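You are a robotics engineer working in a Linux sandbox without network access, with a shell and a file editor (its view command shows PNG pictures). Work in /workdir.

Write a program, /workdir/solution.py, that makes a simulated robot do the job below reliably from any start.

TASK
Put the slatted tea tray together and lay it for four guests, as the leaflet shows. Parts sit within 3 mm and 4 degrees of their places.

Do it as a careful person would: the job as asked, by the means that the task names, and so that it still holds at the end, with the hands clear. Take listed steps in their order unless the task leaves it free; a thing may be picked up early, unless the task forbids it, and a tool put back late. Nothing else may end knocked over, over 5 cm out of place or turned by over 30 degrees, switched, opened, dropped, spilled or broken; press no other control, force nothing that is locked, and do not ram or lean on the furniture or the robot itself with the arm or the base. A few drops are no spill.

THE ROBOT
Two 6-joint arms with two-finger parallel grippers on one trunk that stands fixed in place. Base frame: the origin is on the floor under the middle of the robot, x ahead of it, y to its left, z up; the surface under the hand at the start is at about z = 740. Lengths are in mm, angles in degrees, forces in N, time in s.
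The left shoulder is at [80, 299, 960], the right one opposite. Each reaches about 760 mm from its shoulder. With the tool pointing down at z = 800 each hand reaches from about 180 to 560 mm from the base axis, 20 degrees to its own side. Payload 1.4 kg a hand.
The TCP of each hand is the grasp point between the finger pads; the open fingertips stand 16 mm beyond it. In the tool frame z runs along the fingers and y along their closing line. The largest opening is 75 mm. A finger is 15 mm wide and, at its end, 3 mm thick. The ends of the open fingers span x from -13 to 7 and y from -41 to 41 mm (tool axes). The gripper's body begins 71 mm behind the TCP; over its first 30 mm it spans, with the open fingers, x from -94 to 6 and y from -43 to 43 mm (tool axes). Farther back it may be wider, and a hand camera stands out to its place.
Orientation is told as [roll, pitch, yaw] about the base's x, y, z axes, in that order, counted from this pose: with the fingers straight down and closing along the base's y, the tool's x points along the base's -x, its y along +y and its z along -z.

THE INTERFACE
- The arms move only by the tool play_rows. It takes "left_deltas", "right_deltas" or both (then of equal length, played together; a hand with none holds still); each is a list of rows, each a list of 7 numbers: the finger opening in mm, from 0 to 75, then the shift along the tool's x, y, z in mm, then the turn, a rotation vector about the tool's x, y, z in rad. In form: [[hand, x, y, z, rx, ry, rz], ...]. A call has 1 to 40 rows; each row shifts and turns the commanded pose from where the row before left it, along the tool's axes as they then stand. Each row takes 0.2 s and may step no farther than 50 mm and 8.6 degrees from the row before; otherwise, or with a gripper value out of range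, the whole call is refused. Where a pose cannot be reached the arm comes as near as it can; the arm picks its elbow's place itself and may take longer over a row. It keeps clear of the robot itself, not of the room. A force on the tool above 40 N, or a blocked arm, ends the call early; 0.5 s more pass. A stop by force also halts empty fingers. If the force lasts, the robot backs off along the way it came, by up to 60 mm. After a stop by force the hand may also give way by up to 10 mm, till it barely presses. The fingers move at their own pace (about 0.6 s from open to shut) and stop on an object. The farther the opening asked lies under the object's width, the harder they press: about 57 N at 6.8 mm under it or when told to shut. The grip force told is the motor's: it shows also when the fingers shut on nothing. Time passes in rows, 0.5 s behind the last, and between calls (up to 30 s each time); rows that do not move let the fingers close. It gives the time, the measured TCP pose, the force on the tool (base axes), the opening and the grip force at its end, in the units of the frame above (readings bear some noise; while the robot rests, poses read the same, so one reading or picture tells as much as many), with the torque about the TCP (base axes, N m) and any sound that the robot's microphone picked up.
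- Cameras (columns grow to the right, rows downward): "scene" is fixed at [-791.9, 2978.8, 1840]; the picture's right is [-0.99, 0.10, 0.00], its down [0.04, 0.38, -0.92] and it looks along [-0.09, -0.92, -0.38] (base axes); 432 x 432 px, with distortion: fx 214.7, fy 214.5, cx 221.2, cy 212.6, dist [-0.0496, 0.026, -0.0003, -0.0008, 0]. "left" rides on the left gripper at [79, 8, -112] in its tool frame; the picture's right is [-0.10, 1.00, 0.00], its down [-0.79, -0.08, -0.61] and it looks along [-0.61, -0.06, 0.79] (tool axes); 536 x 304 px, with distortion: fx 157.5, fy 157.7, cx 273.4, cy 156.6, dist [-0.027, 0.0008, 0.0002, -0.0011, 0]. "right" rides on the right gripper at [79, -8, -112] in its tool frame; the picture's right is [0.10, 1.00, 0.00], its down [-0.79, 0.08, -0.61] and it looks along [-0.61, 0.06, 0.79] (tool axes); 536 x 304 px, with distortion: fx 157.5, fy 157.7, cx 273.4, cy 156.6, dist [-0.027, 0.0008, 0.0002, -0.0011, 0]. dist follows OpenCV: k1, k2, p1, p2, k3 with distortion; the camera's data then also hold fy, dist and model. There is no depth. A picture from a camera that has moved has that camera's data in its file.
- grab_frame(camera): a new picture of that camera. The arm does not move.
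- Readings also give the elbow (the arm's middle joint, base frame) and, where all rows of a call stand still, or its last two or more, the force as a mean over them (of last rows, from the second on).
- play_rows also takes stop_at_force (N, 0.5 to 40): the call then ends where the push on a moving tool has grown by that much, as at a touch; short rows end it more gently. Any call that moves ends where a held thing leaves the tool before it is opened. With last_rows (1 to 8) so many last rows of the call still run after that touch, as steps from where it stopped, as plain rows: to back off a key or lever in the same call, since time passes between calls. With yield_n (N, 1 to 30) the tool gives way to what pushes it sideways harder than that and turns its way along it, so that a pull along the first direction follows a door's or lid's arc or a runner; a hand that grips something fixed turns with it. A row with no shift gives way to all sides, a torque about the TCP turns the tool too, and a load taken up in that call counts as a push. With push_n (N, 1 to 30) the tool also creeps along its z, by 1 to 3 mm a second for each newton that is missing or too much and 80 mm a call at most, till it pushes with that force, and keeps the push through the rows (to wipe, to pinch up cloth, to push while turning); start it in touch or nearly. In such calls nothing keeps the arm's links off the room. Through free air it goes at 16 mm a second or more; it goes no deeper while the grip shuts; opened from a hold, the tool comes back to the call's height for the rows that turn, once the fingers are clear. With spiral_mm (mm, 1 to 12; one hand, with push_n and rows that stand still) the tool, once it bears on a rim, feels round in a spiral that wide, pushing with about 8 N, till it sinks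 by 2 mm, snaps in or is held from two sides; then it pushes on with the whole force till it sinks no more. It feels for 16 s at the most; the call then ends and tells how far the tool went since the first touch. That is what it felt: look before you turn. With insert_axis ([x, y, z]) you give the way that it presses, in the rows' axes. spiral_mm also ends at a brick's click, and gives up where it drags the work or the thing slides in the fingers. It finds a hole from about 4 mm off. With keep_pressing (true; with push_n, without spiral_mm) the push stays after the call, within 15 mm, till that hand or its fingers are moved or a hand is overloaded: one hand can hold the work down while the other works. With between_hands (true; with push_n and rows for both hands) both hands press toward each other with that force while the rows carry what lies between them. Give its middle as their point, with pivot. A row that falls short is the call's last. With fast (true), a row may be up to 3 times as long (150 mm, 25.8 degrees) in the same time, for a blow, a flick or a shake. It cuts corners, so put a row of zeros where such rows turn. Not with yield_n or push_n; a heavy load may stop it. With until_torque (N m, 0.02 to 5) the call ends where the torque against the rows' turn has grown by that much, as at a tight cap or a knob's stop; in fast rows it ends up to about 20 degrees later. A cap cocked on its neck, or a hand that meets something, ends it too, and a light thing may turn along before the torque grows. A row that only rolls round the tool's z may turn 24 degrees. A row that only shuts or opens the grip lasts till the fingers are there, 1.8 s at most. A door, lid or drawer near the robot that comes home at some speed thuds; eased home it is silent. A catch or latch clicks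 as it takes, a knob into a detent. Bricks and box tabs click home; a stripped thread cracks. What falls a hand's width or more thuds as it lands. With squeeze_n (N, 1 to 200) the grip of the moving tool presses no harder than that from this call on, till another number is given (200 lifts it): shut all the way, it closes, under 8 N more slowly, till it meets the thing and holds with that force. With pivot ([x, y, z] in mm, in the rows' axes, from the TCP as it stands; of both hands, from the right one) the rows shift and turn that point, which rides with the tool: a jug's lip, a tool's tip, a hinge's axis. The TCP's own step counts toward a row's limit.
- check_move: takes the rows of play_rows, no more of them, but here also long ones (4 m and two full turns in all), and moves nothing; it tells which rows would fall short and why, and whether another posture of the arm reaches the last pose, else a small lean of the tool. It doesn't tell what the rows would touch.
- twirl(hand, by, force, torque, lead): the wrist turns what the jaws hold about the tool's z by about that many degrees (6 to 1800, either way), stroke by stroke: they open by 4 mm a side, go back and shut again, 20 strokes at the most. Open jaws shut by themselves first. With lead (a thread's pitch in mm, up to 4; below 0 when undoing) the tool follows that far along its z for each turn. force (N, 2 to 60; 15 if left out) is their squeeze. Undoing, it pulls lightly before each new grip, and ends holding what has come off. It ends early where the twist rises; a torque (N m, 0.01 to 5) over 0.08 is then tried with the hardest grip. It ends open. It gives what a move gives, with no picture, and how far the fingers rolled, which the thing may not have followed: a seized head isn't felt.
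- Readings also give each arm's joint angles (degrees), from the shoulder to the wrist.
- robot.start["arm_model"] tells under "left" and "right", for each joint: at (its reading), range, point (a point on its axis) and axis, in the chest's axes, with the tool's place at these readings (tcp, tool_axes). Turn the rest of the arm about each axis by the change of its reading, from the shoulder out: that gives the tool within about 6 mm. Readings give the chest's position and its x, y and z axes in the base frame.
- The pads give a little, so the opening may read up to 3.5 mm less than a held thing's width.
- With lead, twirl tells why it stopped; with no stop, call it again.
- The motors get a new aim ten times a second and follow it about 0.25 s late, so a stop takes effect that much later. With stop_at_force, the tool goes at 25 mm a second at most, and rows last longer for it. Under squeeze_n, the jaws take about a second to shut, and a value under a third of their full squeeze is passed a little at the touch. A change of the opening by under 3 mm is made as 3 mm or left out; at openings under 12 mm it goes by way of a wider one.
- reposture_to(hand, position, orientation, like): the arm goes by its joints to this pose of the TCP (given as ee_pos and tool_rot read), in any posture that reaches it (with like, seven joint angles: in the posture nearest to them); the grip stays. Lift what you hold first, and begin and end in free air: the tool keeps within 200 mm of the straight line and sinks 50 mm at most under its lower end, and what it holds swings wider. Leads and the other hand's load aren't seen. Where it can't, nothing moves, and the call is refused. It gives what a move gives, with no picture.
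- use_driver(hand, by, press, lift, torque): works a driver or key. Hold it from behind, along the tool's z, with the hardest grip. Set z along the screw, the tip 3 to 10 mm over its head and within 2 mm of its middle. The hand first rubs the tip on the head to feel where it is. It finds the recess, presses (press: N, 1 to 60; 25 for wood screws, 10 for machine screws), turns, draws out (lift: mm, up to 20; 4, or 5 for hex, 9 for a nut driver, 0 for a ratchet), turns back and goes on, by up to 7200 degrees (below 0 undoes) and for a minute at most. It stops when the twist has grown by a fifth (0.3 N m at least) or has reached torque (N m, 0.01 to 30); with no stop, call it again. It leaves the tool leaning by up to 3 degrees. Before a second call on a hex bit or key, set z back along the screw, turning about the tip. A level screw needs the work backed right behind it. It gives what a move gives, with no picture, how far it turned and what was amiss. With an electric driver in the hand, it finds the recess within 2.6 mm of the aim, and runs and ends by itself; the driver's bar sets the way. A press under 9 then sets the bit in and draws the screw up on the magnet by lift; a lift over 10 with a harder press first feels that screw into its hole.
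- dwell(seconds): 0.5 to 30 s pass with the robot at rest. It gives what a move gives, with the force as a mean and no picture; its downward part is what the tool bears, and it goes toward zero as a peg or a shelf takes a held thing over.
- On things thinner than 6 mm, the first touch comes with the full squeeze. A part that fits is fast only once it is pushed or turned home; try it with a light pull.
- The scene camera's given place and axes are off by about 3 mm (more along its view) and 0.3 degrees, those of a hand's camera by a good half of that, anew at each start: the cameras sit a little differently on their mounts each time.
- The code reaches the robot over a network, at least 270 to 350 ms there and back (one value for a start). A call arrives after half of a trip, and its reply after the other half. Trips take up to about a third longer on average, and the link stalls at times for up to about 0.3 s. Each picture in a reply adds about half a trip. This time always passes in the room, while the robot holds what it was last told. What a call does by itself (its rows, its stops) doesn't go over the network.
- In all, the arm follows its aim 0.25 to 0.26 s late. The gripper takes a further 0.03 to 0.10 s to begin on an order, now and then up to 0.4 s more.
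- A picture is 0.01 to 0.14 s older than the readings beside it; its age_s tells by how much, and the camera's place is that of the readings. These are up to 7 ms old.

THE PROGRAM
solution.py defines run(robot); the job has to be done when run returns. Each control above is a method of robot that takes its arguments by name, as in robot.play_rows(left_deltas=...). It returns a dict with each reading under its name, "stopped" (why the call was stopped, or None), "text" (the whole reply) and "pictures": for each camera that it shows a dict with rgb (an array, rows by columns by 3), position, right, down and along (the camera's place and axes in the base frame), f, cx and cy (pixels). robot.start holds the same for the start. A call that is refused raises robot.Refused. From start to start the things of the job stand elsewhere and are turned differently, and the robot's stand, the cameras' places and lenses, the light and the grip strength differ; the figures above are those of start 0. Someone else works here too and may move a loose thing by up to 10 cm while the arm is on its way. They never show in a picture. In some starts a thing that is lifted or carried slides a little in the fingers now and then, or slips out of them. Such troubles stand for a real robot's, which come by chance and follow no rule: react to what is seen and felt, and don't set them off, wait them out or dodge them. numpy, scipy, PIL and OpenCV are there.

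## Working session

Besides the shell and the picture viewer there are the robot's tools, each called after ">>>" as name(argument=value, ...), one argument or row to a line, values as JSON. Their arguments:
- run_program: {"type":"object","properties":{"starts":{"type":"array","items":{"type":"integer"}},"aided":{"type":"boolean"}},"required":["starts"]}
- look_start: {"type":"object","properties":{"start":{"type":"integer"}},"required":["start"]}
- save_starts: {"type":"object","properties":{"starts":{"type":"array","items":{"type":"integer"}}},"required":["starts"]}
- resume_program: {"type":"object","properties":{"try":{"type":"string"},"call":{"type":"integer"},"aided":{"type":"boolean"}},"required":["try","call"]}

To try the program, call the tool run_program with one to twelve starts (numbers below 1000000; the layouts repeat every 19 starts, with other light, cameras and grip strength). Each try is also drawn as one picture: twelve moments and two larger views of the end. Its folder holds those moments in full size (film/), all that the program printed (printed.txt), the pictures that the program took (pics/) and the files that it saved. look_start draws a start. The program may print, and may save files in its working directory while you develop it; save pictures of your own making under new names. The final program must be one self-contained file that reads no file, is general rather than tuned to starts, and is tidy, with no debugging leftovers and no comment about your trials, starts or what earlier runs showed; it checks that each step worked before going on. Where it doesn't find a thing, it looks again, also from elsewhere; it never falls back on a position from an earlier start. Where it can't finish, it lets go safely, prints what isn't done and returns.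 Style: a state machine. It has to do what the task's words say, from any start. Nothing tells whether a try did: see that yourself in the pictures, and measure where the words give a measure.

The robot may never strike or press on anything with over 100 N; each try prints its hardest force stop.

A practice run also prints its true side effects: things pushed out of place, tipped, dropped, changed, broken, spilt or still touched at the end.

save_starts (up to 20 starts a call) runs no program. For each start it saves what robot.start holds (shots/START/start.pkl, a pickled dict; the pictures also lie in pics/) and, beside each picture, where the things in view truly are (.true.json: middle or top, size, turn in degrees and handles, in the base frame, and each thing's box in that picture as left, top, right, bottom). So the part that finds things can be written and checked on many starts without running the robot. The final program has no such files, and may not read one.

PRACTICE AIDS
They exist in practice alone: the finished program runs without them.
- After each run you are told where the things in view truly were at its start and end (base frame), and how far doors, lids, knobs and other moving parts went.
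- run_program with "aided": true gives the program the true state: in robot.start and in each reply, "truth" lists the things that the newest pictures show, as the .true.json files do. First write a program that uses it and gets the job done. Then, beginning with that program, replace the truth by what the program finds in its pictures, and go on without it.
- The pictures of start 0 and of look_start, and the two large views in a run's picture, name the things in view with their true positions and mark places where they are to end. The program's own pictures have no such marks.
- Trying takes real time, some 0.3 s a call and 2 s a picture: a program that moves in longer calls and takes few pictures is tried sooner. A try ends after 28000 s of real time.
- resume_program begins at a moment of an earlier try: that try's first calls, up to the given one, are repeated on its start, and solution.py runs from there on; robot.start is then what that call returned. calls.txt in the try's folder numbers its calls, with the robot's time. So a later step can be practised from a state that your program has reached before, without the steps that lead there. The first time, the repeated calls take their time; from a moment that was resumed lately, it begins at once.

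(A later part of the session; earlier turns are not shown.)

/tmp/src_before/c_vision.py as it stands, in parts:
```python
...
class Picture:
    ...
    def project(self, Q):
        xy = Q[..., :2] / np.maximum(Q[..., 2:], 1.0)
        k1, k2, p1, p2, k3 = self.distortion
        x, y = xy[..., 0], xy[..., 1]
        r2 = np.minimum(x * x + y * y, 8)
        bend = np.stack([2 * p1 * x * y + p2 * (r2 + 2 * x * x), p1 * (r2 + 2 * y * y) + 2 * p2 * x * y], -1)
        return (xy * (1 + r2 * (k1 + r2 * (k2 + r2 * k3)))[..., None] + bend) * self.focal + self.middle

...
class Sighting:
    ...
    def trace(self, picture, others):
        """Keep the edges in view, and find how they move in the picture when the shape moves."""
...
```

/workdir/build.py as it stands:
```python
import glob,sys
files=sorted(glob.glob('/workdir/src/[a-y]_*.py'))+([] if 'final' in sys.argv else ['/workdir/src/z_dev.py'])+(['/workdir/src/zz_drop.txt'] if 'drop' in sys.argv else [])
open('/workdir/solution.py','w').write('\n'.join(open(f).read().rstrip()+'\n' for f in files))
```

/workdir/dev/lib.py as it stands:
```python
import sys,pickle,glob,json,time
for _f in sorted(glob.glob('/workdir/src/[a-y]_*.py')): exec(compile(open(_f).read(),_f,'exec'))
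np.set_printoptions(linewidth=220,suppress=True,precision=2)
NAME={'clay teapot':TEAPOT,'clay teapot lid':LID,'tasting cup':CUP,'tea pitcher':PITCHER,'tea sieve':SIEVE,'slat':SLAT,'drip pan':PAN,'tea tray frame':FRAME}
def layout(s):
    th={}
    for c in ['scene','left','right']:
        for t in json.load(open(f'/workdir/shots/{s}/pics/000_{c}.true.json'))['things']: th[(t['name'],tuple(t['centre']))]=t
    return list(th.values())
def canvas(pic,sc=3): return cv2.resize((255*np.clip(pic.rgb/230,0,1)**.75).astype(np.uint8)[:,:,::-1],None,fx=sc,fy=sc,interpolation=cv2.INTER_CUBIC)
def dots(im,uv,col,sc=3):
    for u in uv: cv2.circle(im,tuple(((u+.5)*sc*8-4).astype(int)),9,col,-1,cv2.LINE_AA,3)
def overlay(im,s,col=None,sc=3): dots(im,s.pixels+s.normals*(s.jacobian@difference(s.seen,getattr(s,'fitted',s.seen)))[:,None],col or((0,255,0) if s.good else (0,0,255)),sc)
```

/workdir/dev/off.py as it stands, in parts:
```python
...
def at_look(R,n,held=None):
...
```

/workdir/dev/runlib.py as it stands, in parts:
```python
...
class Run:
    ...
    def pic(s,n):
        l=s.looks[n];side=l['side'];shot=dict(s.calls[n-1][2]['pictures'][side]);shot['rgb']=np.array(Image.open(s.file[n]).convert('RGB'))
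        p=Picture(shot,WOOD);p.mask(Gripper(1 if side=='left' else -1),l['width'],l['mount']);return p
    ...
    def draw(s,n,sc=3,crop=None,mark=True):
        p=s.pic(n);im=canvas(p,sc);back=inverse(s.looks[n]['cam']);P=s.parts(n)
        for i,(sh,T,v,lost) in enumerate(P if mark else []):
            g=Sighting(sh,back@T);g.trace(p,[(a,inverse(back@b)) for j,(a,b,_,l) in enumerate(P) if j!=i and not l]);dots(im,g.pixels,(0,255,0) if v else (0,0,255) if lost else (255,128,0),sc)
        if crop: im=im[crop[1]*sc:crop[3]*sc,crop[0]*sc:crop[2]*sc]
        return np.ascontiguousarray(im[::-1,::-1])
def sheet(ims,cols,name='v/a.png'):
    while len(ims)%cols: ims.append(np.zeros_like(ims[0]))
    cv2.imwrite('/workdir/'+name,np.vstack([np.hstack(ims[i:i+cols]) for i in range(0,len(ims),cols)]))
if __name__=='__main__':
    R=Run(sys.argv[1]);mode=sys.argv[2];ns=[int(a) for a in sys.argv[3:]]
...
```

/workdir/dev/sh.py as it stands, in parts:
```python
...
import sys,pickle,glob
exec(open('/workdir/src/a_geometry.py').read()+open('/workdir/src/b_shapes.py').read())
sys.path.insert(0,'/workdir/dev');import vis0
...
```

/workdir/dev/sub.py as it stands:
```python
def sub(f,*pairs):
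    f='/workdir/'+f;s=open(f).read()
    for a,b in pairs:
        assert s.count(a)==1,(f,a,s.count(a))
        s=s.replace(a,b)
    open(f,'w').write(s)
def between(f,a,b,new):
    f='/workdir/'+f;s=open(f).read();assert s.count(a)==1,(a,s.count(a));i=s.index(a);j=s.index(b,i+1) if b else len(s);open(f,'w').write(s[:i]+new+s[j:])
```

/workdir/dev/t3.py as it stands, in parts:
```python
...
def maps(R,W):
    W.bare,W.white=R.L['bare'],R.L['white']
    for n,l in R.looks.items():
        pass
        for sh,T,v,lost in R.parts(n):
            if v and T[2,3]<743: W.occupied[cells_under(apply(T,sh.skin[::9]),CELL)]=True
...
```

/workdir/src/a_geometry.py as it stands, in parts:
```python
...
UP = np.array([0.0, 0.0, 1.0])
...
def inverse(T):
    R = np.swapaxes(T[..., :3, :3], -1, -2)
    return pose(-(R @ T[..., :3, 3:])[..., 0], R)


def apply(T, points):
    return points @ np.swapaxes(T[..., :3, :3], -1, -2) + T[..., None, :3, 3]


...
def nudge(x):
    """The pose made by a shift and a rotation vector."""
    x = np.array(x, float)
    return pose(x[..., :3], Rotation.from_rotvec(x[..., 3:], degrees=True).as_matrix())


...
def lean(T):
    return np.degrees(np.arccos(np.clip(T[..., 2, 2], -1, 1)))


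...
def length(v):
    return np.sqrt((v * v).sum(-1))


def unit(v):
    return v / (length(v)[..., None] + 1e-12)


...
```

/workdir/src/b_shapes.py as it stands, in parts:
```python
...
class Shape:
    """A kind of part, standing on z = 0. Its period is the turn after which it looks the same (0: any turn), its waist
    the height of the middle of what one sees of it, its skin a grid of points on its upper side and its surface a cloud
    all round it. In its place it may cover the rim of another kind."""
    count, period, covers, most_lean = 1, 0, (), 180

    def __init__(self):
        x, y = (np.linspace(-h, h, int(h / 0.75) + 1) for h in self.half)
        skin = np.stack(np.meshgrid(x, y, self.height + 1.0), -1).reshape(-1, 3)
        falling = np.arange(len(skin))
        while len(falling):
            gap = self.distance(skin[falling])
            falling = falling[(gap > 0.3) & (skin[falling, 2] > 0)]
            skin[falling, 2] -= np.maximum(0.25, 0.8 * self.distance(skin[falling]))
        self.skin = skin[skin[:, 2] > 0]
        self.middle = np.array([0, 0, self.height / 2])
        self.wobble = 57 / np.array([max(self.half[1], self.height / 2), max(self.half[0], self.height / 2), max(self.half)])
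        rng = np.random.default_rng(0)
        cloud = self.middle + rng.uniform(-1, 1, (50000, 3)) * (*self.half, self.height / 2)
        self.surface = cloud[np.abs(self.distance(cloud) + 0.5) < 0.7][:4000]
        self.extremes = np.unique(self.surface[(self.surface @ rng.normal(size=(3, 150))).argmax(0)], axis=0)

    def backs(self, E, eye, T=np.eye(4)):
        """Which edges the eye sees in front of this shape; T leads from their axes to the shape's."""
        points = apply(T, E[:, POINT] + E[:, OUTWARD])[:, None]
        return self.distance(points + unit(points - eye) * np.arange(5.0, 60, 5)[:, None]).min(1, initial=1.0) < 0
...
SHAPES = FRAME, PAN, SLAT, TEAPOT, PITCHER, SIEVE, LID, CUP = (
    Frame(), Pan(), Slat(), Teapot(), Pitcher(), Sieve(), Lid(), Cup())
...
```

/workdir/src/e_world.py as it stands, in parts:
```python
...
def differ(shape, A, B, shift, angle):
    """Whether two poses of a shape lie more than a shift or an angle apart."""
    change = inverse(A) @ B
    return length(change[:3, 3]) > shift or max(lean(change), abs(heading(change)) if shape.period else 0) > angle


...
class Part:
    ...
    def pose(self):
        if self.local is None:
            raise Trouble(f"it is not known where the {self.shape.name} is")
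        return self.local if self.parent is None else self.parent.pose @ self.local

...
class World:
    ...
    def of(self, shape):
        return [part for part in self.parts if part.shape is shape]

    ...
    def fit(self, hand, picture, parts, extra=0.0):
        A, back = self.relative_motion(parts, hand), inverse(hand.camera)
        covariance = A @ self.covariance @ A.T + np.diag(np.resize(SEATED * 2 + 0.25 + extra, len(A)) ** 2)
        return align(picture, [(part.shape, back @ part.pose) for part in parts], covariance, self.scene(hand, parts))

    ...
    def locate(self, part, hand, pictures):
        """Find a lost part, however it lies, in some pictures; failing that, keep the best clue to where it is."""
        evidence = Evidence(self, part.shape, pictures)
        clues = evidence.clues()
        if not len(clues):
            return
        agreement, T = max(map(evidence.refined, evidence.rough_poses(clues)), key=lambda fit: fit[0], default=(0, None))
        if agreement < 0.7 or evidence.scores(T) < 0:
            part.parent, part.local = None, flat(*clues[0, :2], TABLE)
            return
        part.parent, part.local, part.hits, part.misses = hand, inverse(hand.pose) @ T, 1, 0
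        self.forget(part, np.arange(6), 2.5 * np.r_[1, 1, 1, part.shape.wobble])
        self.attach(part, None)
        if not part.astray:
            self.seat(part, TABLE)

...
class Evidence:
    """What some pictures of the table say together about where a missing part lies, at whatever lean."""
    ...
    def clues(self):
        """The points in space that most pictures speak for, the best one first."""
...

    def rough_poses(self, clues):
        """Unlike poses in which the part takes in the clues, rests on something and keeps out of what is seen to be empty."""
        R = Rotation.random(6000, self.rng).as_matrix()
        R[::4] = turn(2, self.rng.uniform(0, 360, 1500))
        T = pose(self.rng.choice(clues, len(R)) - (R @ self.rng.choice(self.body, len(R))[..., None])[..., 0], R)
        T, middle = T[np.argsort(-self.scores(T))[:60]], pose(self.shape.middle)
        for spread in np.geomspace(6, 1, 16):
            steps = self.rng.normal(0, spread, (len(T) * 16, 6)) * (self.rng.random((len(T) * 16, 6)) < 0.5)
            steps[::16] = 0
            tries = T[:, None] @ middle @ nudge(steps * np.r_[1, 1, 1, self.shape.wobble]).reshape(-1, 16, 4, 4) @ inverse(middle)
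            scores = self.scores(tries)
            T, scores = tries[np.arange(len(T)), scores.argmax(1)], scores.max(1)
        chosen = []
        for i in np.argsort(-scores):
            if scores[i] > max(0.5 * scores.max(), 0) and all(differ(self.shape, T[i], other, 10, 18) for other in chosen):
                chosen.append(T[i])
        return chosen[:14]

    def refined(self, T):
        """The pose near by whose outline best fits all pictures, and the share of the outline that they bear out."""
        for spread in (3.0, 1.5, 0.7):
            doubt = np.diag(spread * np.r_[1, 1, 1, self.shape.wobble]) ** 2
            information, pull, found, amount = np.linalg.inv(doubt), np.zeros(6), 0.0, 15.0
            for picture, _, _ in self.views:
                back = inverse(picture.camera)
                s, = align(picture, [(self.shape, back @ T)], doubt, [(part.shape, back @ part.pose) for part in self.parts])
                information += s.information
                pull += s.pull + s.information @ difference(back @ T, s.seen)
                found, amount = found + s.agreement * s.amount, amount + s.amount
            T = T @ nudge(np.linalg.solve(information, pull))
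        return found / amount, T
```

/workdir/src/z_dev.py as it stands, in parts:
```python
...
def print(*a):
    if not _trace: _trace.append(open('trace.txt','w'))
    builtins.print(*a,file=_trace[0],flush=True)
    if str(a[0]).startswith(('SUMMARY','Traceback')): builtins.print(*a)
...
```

View /workdir/v/a.png

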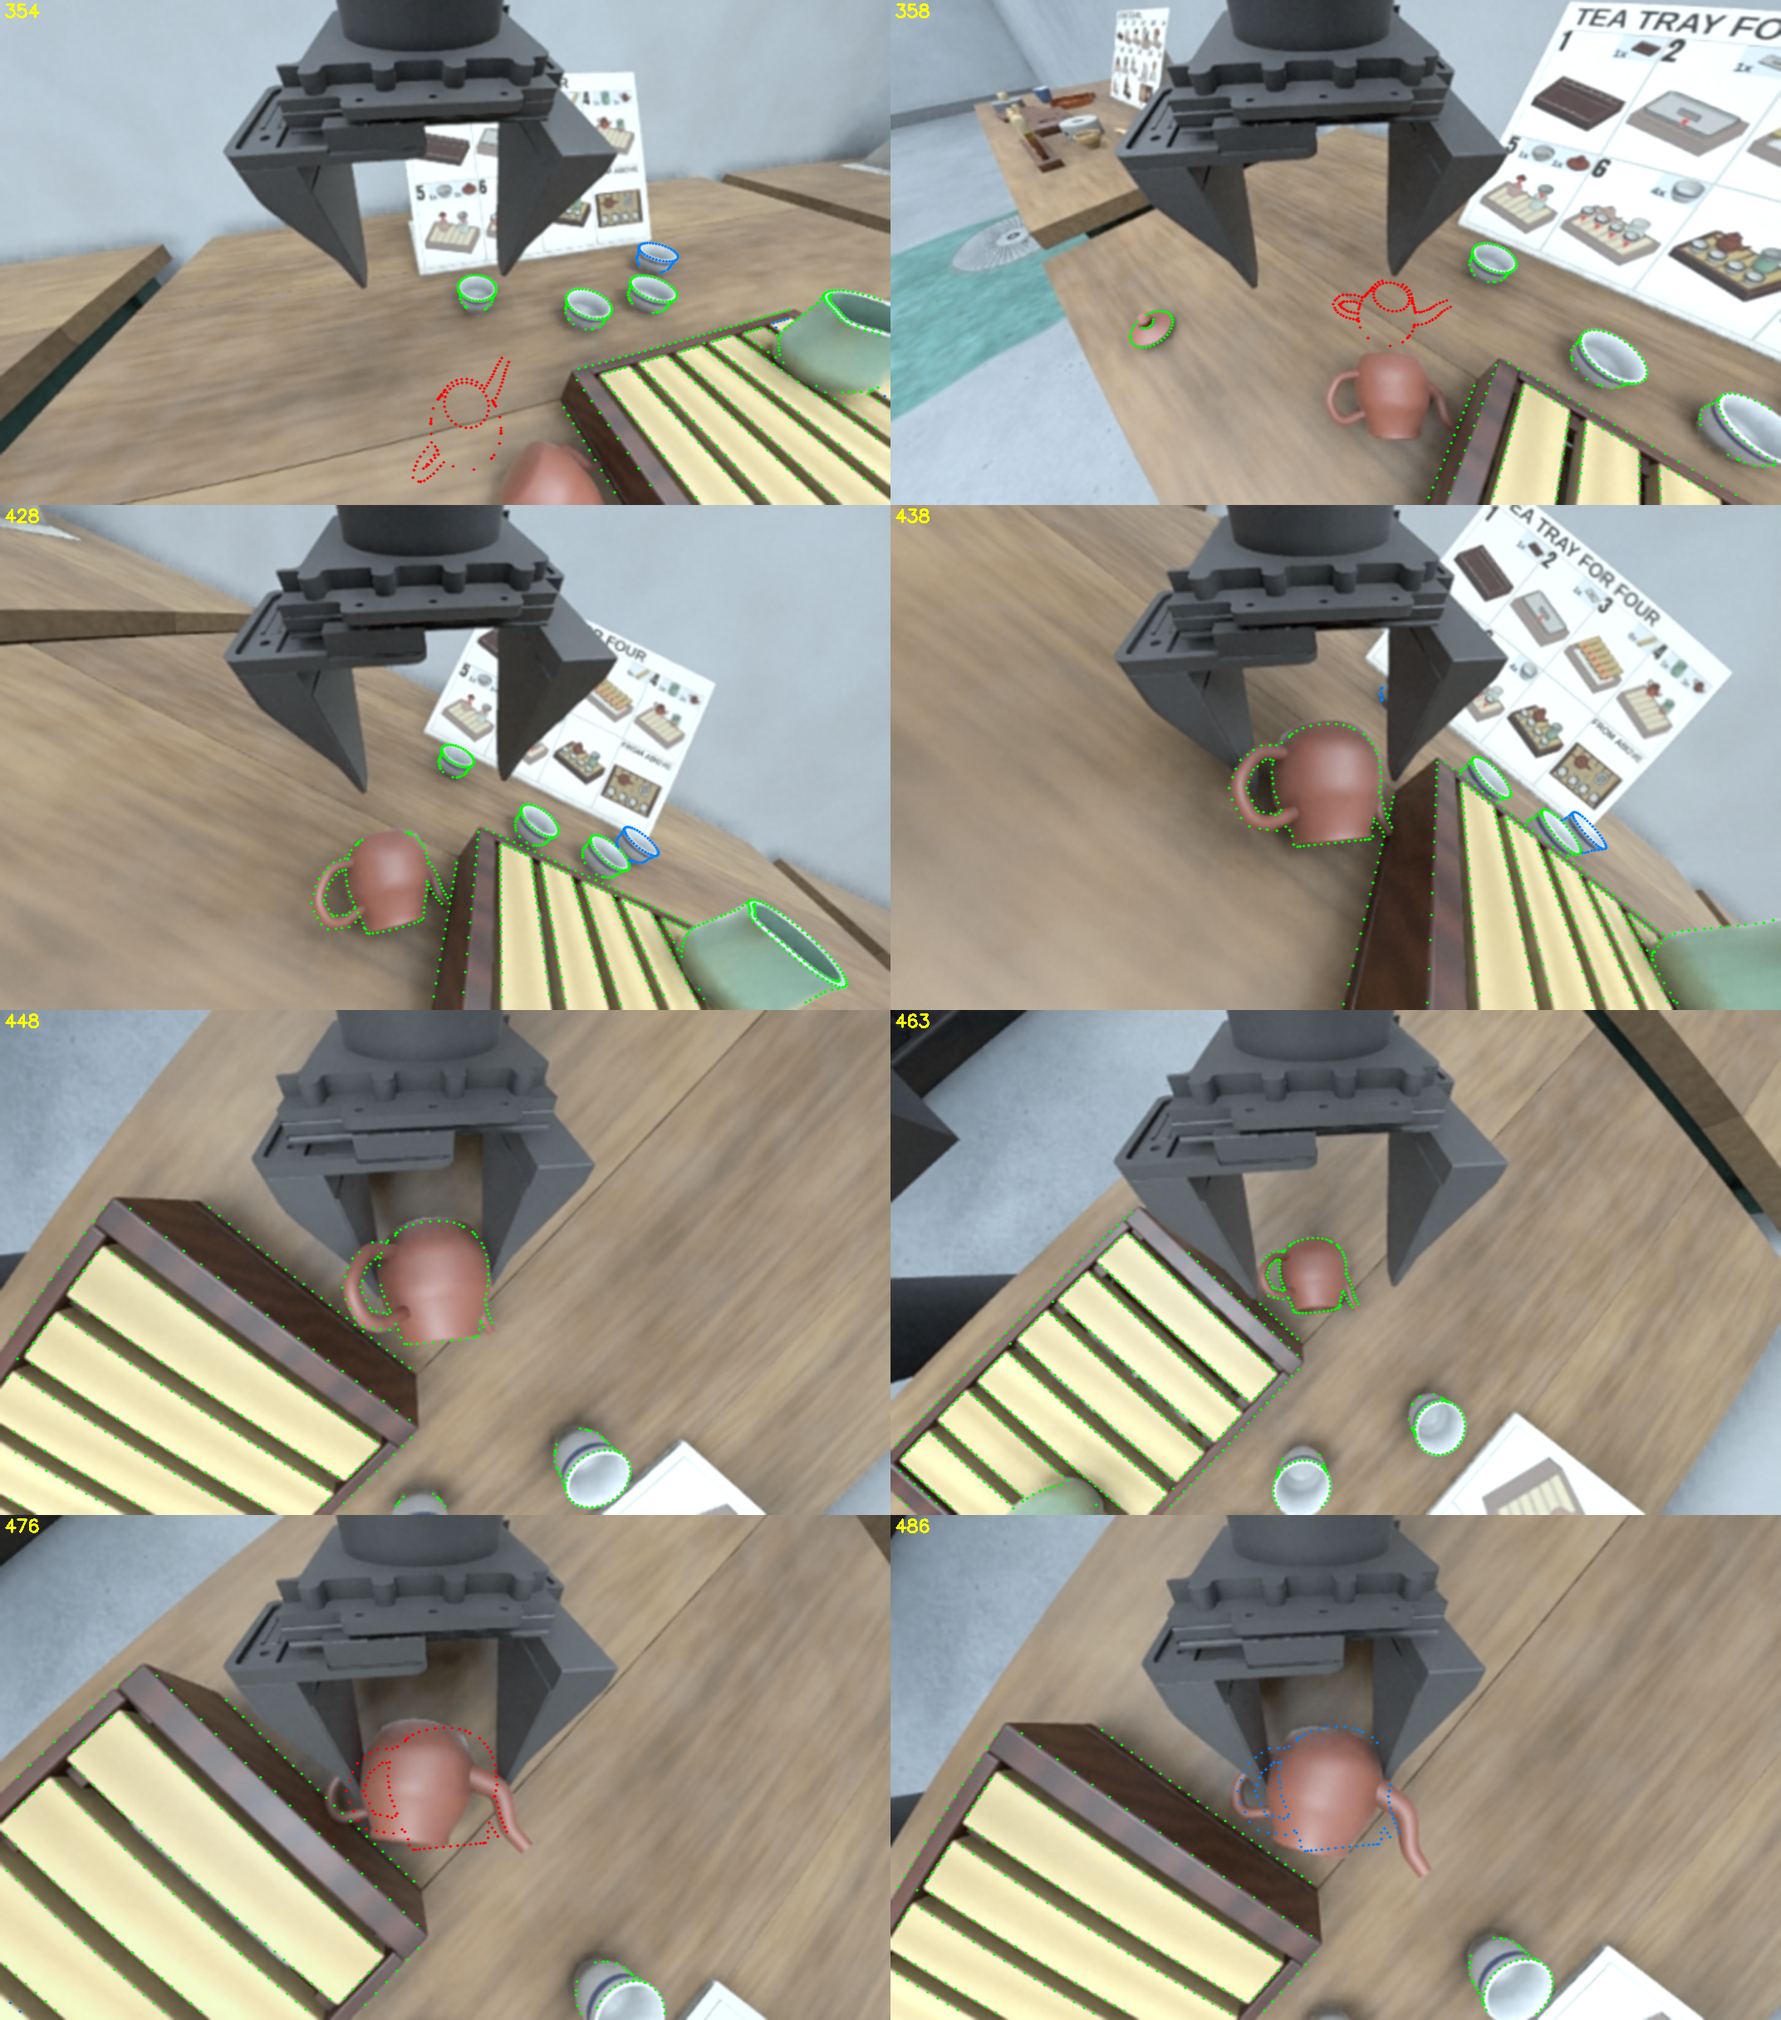

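```bash
cd /workdir/dev && cat > cut.py <<'EOF'
from runlib import *
# cut.py RUN:x,y,z:n,n,... : crops round a point (nearest look at or after n)
def cut(R,n,P,w=140,h=105,sc=3,mark=True):
    n=min(k for k in R.looks if k>=n);p=R.pic(n);c=p.project(apply(inverse(R.looks[n]['cam']),np.array([P],float)))[0];x,y=np.clip(c-(w/2,h/2),0,p.size-(w,h)).astype(int)
    im=R.draw(n,sc,(x,y,x+w,y+h),mark);cv2.putText(im,str(n),(5,20),0,.7,(0,255,255),2);return im
if __name__=='__main__':
    ims=[]
    for a in sys.argv[1:]:
        run,P,ns=a.split(':');R=Run(run);ims+=[cut(R,int(n),eval(P)) for n in ns.split(',')]
    sheet(ims,min(4,len(ims)))
EOF
python3 cut.py 025_start14:483,350,760:861,863,865,867,869,879,881,889 025_start4:373,155,770:424,430,432,448 && echo ok
```

```text
ok
```

View /workdir/v/a.png

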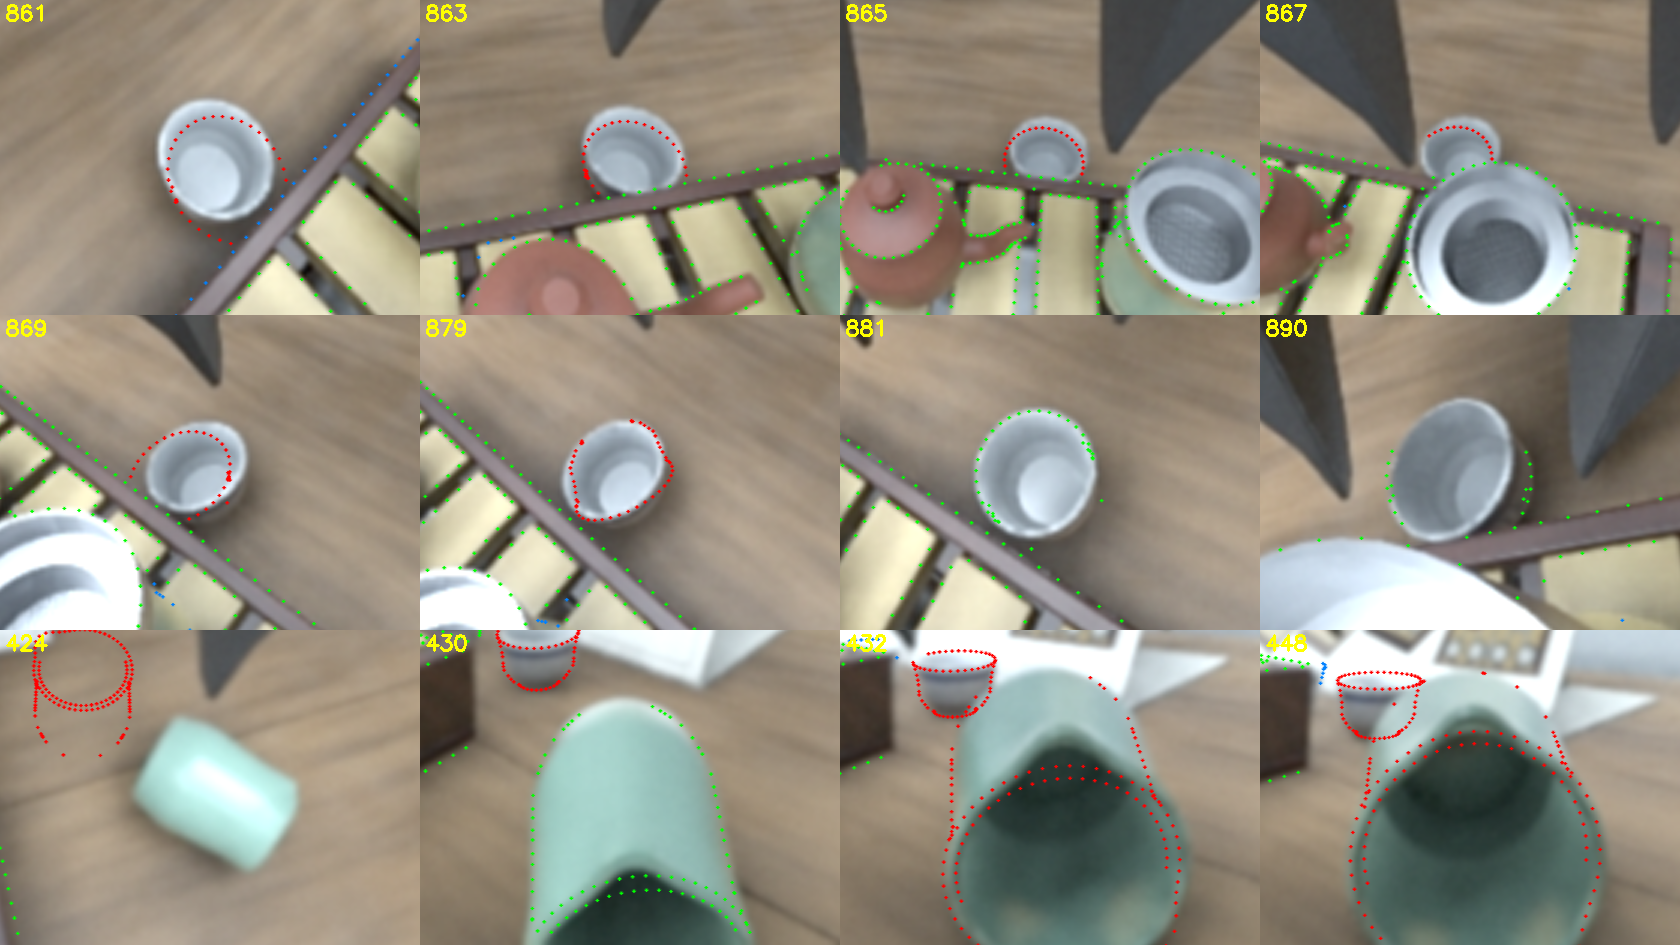

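```bash
cd /workdir && for s in 4 14 3; do grep -B5 -A3 "not where it was" runs/025_start$s/trace.txt | grep -v pitcher | cut -c1-150 | tail -22; echo; done
```

```text
   734s recover 
   737s search 
--
    462 l see  8F P0.72 ['cup']  grasp [74.3  5.7 51.2  0.7 -0.4 -0.2] M[373.2 155.  770.1] L93 T[375.0, 151.0, 768.0] 174.0 94
   762s grasp 
   765s recover 
   769s search 
--
    478 l see  9F P0.86 ['cup']  grasp [77.5 15.1 52.3  0.5 -1.1  1.1] M[372.7 154.7 769.3] L104 T[375.0, 151.0, 768.0] 174.0 94
   793s grasp 
   796s recover 
   800s search 
--
    970 l see 13F P1.00   est [ 0.4 -0.5  0. ] yaw 0.0 lean 0.0 TRUE [0. 0. 0.] yaw -0.0 tilt 0 M[268.6 371.2 805.1] L0 T[273.0, 369.0, 804.0] 12.0 0
  1604s reach cup 4 left fam 0 at [506.6 691.9 740. ] lean 1 tilt 31 to ('cup 4', array([269. , 309.6]))
    972 l see  1  P0.95   grasp [35.7  2.8 52.7  0.1  0.9  0.5] M[506.3 691.9 756. ] L1 T[512.0, 690.0, 756.0] 54.0 0
  1610s grasp 
    974 l see  1  P0.96   grasp [17.3  1.  22.7  0.2  0.7  0.2] M[506.3 691.9 756. ] L1 T[512.0, 690.0, 756.0] 54.0 0
grasp: the cup is not where it was
  1614s recover 
    976 l see  1  P0.96   M[506.3 691.9 756. ] L1 T[512.0, 690.0, 756.0] 54.0 0
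  1615s reach cup 4 left fam 0 at [506.5 692.  740. ] lean 1 tilt 31 to ('cup 4', array([269. , 309.6]))

    308 l see  2  P0.98   grasp [30.2 -3.6 44.9  0.1 -0.6 -0. ] M[667.3  28.6 745.8] L0 T[672.0, 21.0, 746.0] 65.0 0
   449s grasp 
    310 l see  1  P0.82   grasp [ 7.   0.1  9.7  0.  -0.4  0.2] M[667.3  28.6 745.8] L0 T[672.0, 21.0, 746.0] 65.0 0
    313 l see  1  P0.77   grasp [ 2.2  0.6 11.3  0.1 -1.1 -0.1] M[667.4  28.5 745.8] L0 T[672.0, 21.0, 746.0] 65.0 0
    316 l see  2  P0.94   grasp [18.9  0.6 14.9  0.1  1.5 -0.1] M[667.4  28.5 745.8] L0 T[672.0, 21.0, 746.0] 65.0 0
grasp: the slat is not where it was
   458s recover 
    319 l see  2  P1.00   M[667.5  28.5 745.8] L0 T[672.0, 21.0, 746.0] 65.0 0
   461s reach slat 6 left fam 0 at [667.5  28.5 739.8] lean 0 tilt 30 to ('table', array([485., 105.]))
--
    589 l see  1  P0.97   grasp [53.7 -2.9 34.8  0.8 -0.5  0.4] M[559.5 788.7 754.4] L0 T[579.0, 779.0, 754.0] 101.0 0
   881s grasp 
    591 l see  1  P0.85   grasp [ 9.4 -2.2  9.2  0.  -0.1  0. ] M[559.9 788.7 754.4] L0 T[579.0, 779.0, 754.0] 101.0 0
    594 l see  1  P0.86   grasp [19.5  0.4 10.9  0.   0.6  0.1] M[560.1 788.8 754.4] L0 T[579.0, 779.0, 754.0] 101.0 0
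    597 l see  1  P0.82   grasp [25.6  0.7 11.1 -0.1  1.4  0. ] M[560.2 788.9 754.4] L0 T[579.0, 779.0, 754.0] 101.0 0
grasp: the lid is not where it was
   890s recover 
    600 l see  1  P0.90   M[560.3 789.  754.4] L0 T[579.0, 779.0, 754.0] 101.0 0
   895s reach lid left fam 0 at [560.3 789.  739.9] lean 0 tilt 58 to ('table', array([395., 645.]))

  1388s reach teapot left fam 2 at [794.3 292.4 739.7] lean 1 tilt 57 to ('table', array([605., 285.]))
    832 l see  1  P0.93   grasp [70.8 -3.  40.3 -0.5  0.2 -0.3] M[794.9 292.5 768.2] L1 T[802.0, 307.0, 768.0] 14.0 0
  1390s grasp 
    834 l see  2  P0.94   grasp [31.7 -0.9 19.4 -0.  -1.2 -0.1] M[794.8 292.5 768.2] L1 T[802.0, 307.0, 768.0] 14.0 0
    837 l see  2  P0.79   grasp [52.1  3.4 23.  -0.2  1.3  0.5] M[794.9 292.5 768.2] L1 T[802.0, 307.0, 768.0] 14.0 0
grasp: the teapot is not where it was
  1397s recover 
    840 l see  1  P0.85   M[794.9 292.5 768.2] L1 T[802.0, 307.0, 768.0] 14.0 0
  1400s reach teapot left fam 2 at [794.4 292.4 739.7] lean 1 tilt 60 to ('table', array([605., 285.]))
    842 l see  1  P0.92   grasp [76.   1.2 37.8 -0.1  0.2  0.2] M[795.  292.5 768.2] L1 T[802.0, 307.0, 768.0] 14.0 0
  1403s grasp 
    844 l see  2  P0.91   grasp [38.9  0.5 17.2  0.  -0.2 -0.4] M[795.  292.5 768.2] L1 T[802.0, 307.0, 768.0] 14.0 0
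    847 l see  2  P0.79   grasp [42.9  4.4 18.2  3.8  0.2  2.1] M[796.6 292.7 768.1] L1 T[802.0, 307.0, 768.0] 14.0 0
    850 l see  2  P0.89   grasp [46.6  1.1 18.4  0.2  0.8  0.6] M[795.6 292.7 768.2] L1 T[802.0, 307.0, 768.0] 14.0 0
grasp: the teapot is not where it was
  1413s recover 
    853 l see  1  P0.83   M[795.8 292.7 768.2] L1 T[802.0, 307.0, 768.0] 14.0 0
  1418s reach teapot left fam 2 at [795.3 292.6 739.7] lean 1 tilt 57 to ('table', array([635., 255.]))
```

```bash
cd /workdir && cat > /tmp/e.py <<'EOF'
import sys; sys.path.insert(0,'/workdir/dev')
from sub import *
sub('src/b_shapes.py',
('''        self.extremes = np.unique(self.surface[(self.surface @ rng.normal(size=(3, 150))).argmax(0)], axis=0)
''','''        self.extremes = np.unique(self.surface[(self.surface @ rng.normal(size=(3, 150))).argmax(0)], axis=0)
        ups = unit(np.vstack([np.eye(3), -np.eye(3), rng.normal(size=(2000, 3))]))
        heights = ((self.surface.mean(0) - self.extremes) @ ups.T).max(0)
        self.rests = ups[heights < np.where(ups @ ups.T > 0.98, heights, np.inf).min(1) + 0.25]
'''),
('''    all round it. In its place it may cover the rim of another kind."""''','''    all round it. It can lie still with any of its rests pointing up. In its place it may cover the rim of another kind."""'''))
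between('src/e_world.py','    def rough_poses(self','    def refined(self','''    def rough_poses(self, clues, at_rest):
        """Unlike poses in which the part takes in the clues, lies on something and keeps out of what is seen to be empty:
        either as it would rest on a level top, or at any lean."""
        R, middle = Rotation.random(3000, self.rng).as_matrix(), pose(self.shape.middle)
        if at_rest:
            up = np.vstack([self.rng.choice(self.shape.rests, 1500), np.resize([UP, UP, -UP], (1500, 3))])
            ahead = unit(np.cross(R[:, 0], up))
            R = np.stack([ahead, np.cross(up, ahead), up], 1)
        T = pose(self.rng.choice(clues, len(R)) - (R @ self.rng.choice(self.body, len(R))[..., None])[..., 0], R)
        scores = self.scores(T)
        T = T[np.concatenate([np.argsort(-scores - 99 * (lean(T) // 61 == third))[:14] for third in range(3)])]
        for spread in np.geomspace(6, 1, 16):
            steps = self.rng.normal(0, spread, (len(T), 16, 6)) * (self.rng.random((len(T), 16, 6)) < 0.5)
            steps[:, 0] = 0
            steps[..., 3:] = steps[..., 5:] * T[:, None, 2, :3] * self.shape.wobble[2] if at_rest else steps[..., 3:] * self.shape.wobble
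            tries = T[:, None] @ middle @ nudge(steps.reshape(-1, 6)).reshape(-1, 16, 4, 4) @ inverse(middle)
            scores = self.scores(tries)
            T, scores = tries[np.arange(len(T)), scores.argmax(1)], scores.max(1)
        chosen = []
        for i in np.argsort(-scores):
            if scores[i] > max(0.4 * scores.max(), 0) and all(differ(self.shape, T[i], other, 10, 18) for other in chosen):
                chosen.append(T[i])
        return chosen[:9]

''')
sub('src/e_world.py',
('''        agreement, T = max(map(evidence.refined, evidence.rough_poses(clues)), key=lambda fit: fit[0], default=(0, None))
        if agreement < 0.7 or evidence.scores(T) < 0:
''','''        fits = [evidence.refined(T) for at_rest in (True, False) for T in evidence.rough_poses(clues, at_rest)]
        merit, T = max(fits, key=lambda fit: fit[0], default=(0, None))
        if merit < 0.8:
'''),
('''        """The pose near by whose outline best fits all pictures, and the share of the outline that they bear out."""''',
 '''        """The pose near by whose outline best fits all pictures, and its merit, which is less where it looks unsteady."""'''),
('''        return found / amount, T''','''        unsteady = np.degrees(np.arccos((self.shape.rests @ T[2, :3]).max().clip(0.95, 1)))
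        return found / amount + 0.4 * self.scores(T) / len(self.views) - 0.006 * unsteady, T'''))
EOF
python3 /tmp/e.py && python3 build.py drop && cat > dev/fall2.py <<'EOF'
from t3 import *
import re
SH=dict(drip=PAN,slat=SLAT,pitcher=PITCHER,teapot=TEAPOT,sieve=SIEVE,lid=LID,cup=CUP)
def cases(run):
    out=[];shape=None;cur=None
    for l in open(f'/workdir/runs/{run}/trace.txt'):
        m=re.match(r'\s*(\d+)s (\w+) ?(\w*)',l);k=re.match(r'\s*(\d+) [lr] see',l)
        if m:
            if m[2]=='reach': shape=SH[m[3]]
            cur=[] if m[2]=='search' and prev in('recover','set_aside') else None;prev=m[2]
        elif k and cur is not None:
            cur.append(int(k[1]))
            if len(cur)==5: out.append((shape,cur));cur=None
    return out
def one(R,ns,shape,top=3):
    W,h,pic=at_look(R,ns[-1]);maps(R,W)
    lost=[p for p in W.of(shape) if p.local is not None and p.lost]
    if not lost: return
    tr={tuple(t['centre']):t for n in ns for t in R.looks[n]['truth'] or [] if NAME.get(t['name']) is shape}
    F=[t for n in ns for t in R.looks[n]['truth'] or [] if t['name']=='tea tray frame'];off=W.frame.pose[:3,3]*(1,1,0)-np.array(F[0]['centre'])*(1,1,0) if F else 0
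    tr=[t for t in tr.values() if all(p.lost or length(p.middle-off-t['centre'])>22 for p in W.of(shape))]
    pics=[R.pic(n) for n in ns]
    for p,n in zip(pics,ns): p.camera=R.looks[n]['cam']
    t0=time.time();E=Evidence(W,shape,pics);C=E.clues()
    fits=sorted([(*E.refined(g),r) for r in(True,False) for g in (E.rough_poses(C,r) if len(C) else [])],key=lambda o:-o[0])
    txt='';shown=[]
    for a,T,r in fits:
        if len(shown)<top and all(differ(shape,T,U,12,25) for U in shown): shown.append(T);txt+=f' | {a:.2f}{"r" if r else "f"} s{E.scores(T)/5:.2f} L{lean(T):.0f}'+(f' {(apply(T,shape.middle[None])[0]-off).round()}' if len(shown)==1 else '')
    print(R.dir[18:],ns[0],shape.name,[(list(map(int,t['centre'])),t['tilt']) for t in tr],txt,f'{time.time()-t0:.0f}s',flush=True)
if __name__=='__main__':
    for run in sys.argv[1:]:
        R=Run(run)
        for shape,ns in cases(run): one(R,ns,shape)
EOF
cd dev; python3 -c "
from lib import *
for s in SHAPES: print(s.name,len(s.rests),np.unique((np.degrees(np.arccos(s.rests[:,2]))/5).round()*5))"
(python3 fall2.py 025_start{2,3,4,5,14} > /tmp/f1.txt 2>&1 & python3 fall2.py 025_start{16,17,1,11,13} >/tmp/f2.txt 2>&1; wait; cat /tmp/f1.txt /tmp/f2.txt)
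```

```text
frame 12 [  0.  45.  65.  75.  90. 110. 125. 180.]
drip pan 8 [  0.  45.  65.  75. 110. 120. 180.]
slat 16 [  0.  35.  45.  55.  60.  65.  90. 110. 115. 150. 165. 180.]
teapot 50 [  0.  30.  35.  40.  45.  50.  55.  60.  90. 100. 105. 110. 180.]
pitcher 38 [  0.  25.  85.  90.  95. 180.]
sieve 78 [  0.  35.  40.  45.  50.  55. 110. 180.]
lid 56 [  0.  55.  80.  85.  90.  95. 130. 135. 175. 180.]
cup 185 [  0.  30.  35.  45.  50.  55.  60.  65.  70.  75.  80.  85. 115. 120. 180.]
start2 509 teapot [([373, 711, 768], 0)]  | 1.29r s0.95 L1 [380. 710. 771.] | 1.07r s0.92 L1 | 0.89r s0.85 L167 5s
start2 575 sieve [([421, 141, 753], 0)]  | 1.26f s0.86 L1 [416. 139. 754.] | 0.92f s0.80 L161 | 0.88r s0.88 L106 3s
start2 692 cup [([405, 519, 756], 0)]  | 1.30r s0.95 L0 [409. 518. 756.] | 0.96f s0.87 L140 | 0.92r s0.86 L40 4s
start3 242 slat [([286, -153, 746], 0)]  | 1.21r s0.91 L29 [ 282. -150.  751.] | 1.07r s0.77 L37 | 1.03f s0.81 L64 4s
start3 975 sieve [([464, -157, 753], 0)]  | 1.28f s0.93 L1 [ 461. -156.  753.] | 0.88r s0.95 L107 | 0.86r s0.91 L114 3s
start3 1252 cup [([552, -299, 756], 180)]  | 1.16f s0.78 L177 [ 545. -299.  760.] | 0.93f s0.54 L49 | 0.89r s0.69 L58 4s
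start3 1296 cup [([555, -309, 756], 0)]  | 1.28r s0.94 L1 [ 550. -311.  754.] | 0.99f s0.92 L145 | 0.93f s0.93 L139 3s
start4 265 slat [([518, 63, 746], 180)]  | 1.26r s0.84 L2 [516.  65. 745.] | 1.25r s0.81 L2 | 1.20f s0.98 L24 4s
start4 420 pitcher [([375, 151, 768], 94)]  | 1.18f s0.91 L98 [375. 154. 770.] | 1.18f s0.89 L98 | 1.16r s0.90 L97 4s
start4 436 pitcher [([375, 151, 768], 94)]  | 1.12r s0.93 L93 [375. 153. 770.] | 1.11r s0.91 L94 | 1.10r s0.92 L93 4s
start4 452 pitcher [([375, 151, 768], 94)]  | 1.14f s0.94 L93 [375. 153. 770.] | 1.14f s0.92 L93 | 1.10r s0.89 L93 4s
start4 468 pitcher [([375, 151, 768], 94)]  | 1.14r s0.94 L94 [375. 153. 770.] | 1.13f s0.95 L94 | 1.12r s0.93 L94 4s
start4 700 teapot [([447, 786, 768], 0)]  | 1.21f s0.97 L4 [445. 783. 768.] | 1.04r s0.96 L5 | 0.98r s0.96 L43 5s
start5 354 teapot [([387, 541, 768], 110)]  | 0.73r s0.76 L113 [381. 544. 769.] | 0.63f s0.81 L61 | 0.61f s0.81 L56 6s
start5 453 teapot [([419, 541, 771], 71)]  | 1.09f s0.93 L73 [413. 543. 772.] | 1.01f s0.93 L61 | 1.00f s0.82 L72 6s
start5 491 teapot [([417, 533, 768], 94)]  | 1.13f s0.94 L93 [412. 536. 769.] | 0.77r s0.85 L97 | 0.70f s0.88 L29 5s
start14 546 sieve [([387, 148, 753], 0)]  | 1.32f s0.99 L1 [391. 148. 754.] | 1.13f s0.88 L165 | 0.90r s0.95 L114 3s
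start14 622 lid [([528, 753, 754], 0)]  | 1.21f s0.99 L5 [520. 755. 754.] | 1.04r s0.68 L172 | 0.81f s0.95 L153 3s
start14 861 cup [([487, 342, 756], 0)]  | 1.24r s0.83 L1 [487. 344. 756.] | 1.00f s0.87 L141 | 0.96f s0.90 L137 4s
start16 190 slat [([492, 241, 746], 0)]  | 1.30r s0.91 L1 [489. 238. 746.] | 1.29r s0.89 L1 | 1.23f s0.95 L29 4s
start16 479 sieve [([489, 49, 753], 180)]  | 1.04f s0.86 L162 [486.  44. 757.] | 0.90f s0.04 L2 | 0.73r s0.76 L35 3s
start17 121 slat [([378, 263, 786], 22)]  | 1.09r s0.80 L20 [379. 263. 786.] | 1.04f s0.83 L27 | 1.00f s0.81 L27 4s
start17 606 cup [([392, 351, 804], 0)]  | 1.22r s0.78 L1 [393. 352. 804.] | 0.86r s0.84 L105 | 0.84f s0.73 L60 4s
start1 49 drip pan [([337, 572, 752], 0)]  | 1.29f s0.86 L1 [340. 571. 754.] | 1.27r s0.81 L1 | 0.90r s0.74 L2 4s
start1 139 slat [([331, 319, 782], 10)]  | 0.93f s0.66 L107 [333. 321. 776.] | 0.92r s0.70 L31 | 0.87r s0.67 L32 4s
start1 286 slat [([461, 177, 746], 180)]  | 1.14r s0.50 L0 [457. 173. 745.] | 1.13r s0.68 L30 | 1.06f s0.64 L32 4s
start1 436 pitcher [([368, -11, 773], 0)]  | 1.15f s0.89 L1 [362. -13. 773.] | 1.14r s0.86 L1 | 1.14r s0.86 L1 5s
start1 464 pitcher [([371, 97, 773], 0)]  | 1.30r s0.96 L0 [366.  96. 773.] | 1.15f s0.93 L0 | 1.14r s0.94 L1 5s
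start1 525 teapot [([234, 740, 768], 0)]  | 1.22r s0.83 L1 [242. 742. 772.] | 0.90f s0.77 L6 | 0.82r s0.78 L172 5s
start11 292 pitcher [([415, -605, 773], 0)]  | 1.31r s0.97 L1 [ 412. -606.  773.] | 1.23r s0.97 L1 | 1.23r s0.96 L1 5s
start11 357 teapot [([426, -79, 768], 0)]  | 1.25f s0.95 L1 [428. -78. 768.] | 0.99f s0.93 L1 | 0.84f s0.53 L175 6s
start11 526 lid [([398, -50, 753], 129)]  | 1.21r s0.92 L129 [399. -50. 754.] | 1.05r s0.92 L50 | 0.94r s0.87 L135 4s
start11 561 lid [([374, -25, 754], 0)]  | 1.31f s0.99 L1 [376. -25. 754.] | 1.11r s0.71 L176 | 0.91r s0.88 L141 4s
start11 707 cup [([458, -256, 756], 0)]  | 1.29f s0.92 L2 [ 458. -257.  756.] | 1.02f s0.88 L134 | 0.99r s0.86 L131 4s
start13 193 slat [([336, -347, 778], 165), ([602, -597, 746], 0)]  | 0.91r s0.25 L15 [ 338. -347.  778.] | 0.79r s0.26 L15 | 0.77f s0.27 L31 4s
start13 505 teapot [([418, 105, 768], 0)]  | 1.28f s0.96 L1 [413. 106. 771.] | 1.07r s0.94 L1 | 0.79f s0.91 L58 5s
start13 730 cup [([286, -220, 804], 0)]  | 1.15r s0.65 L1 [ 286. -221.  804.] | 0.88r s0.72 L122 | 0.81f s0.71 L142 4s
```

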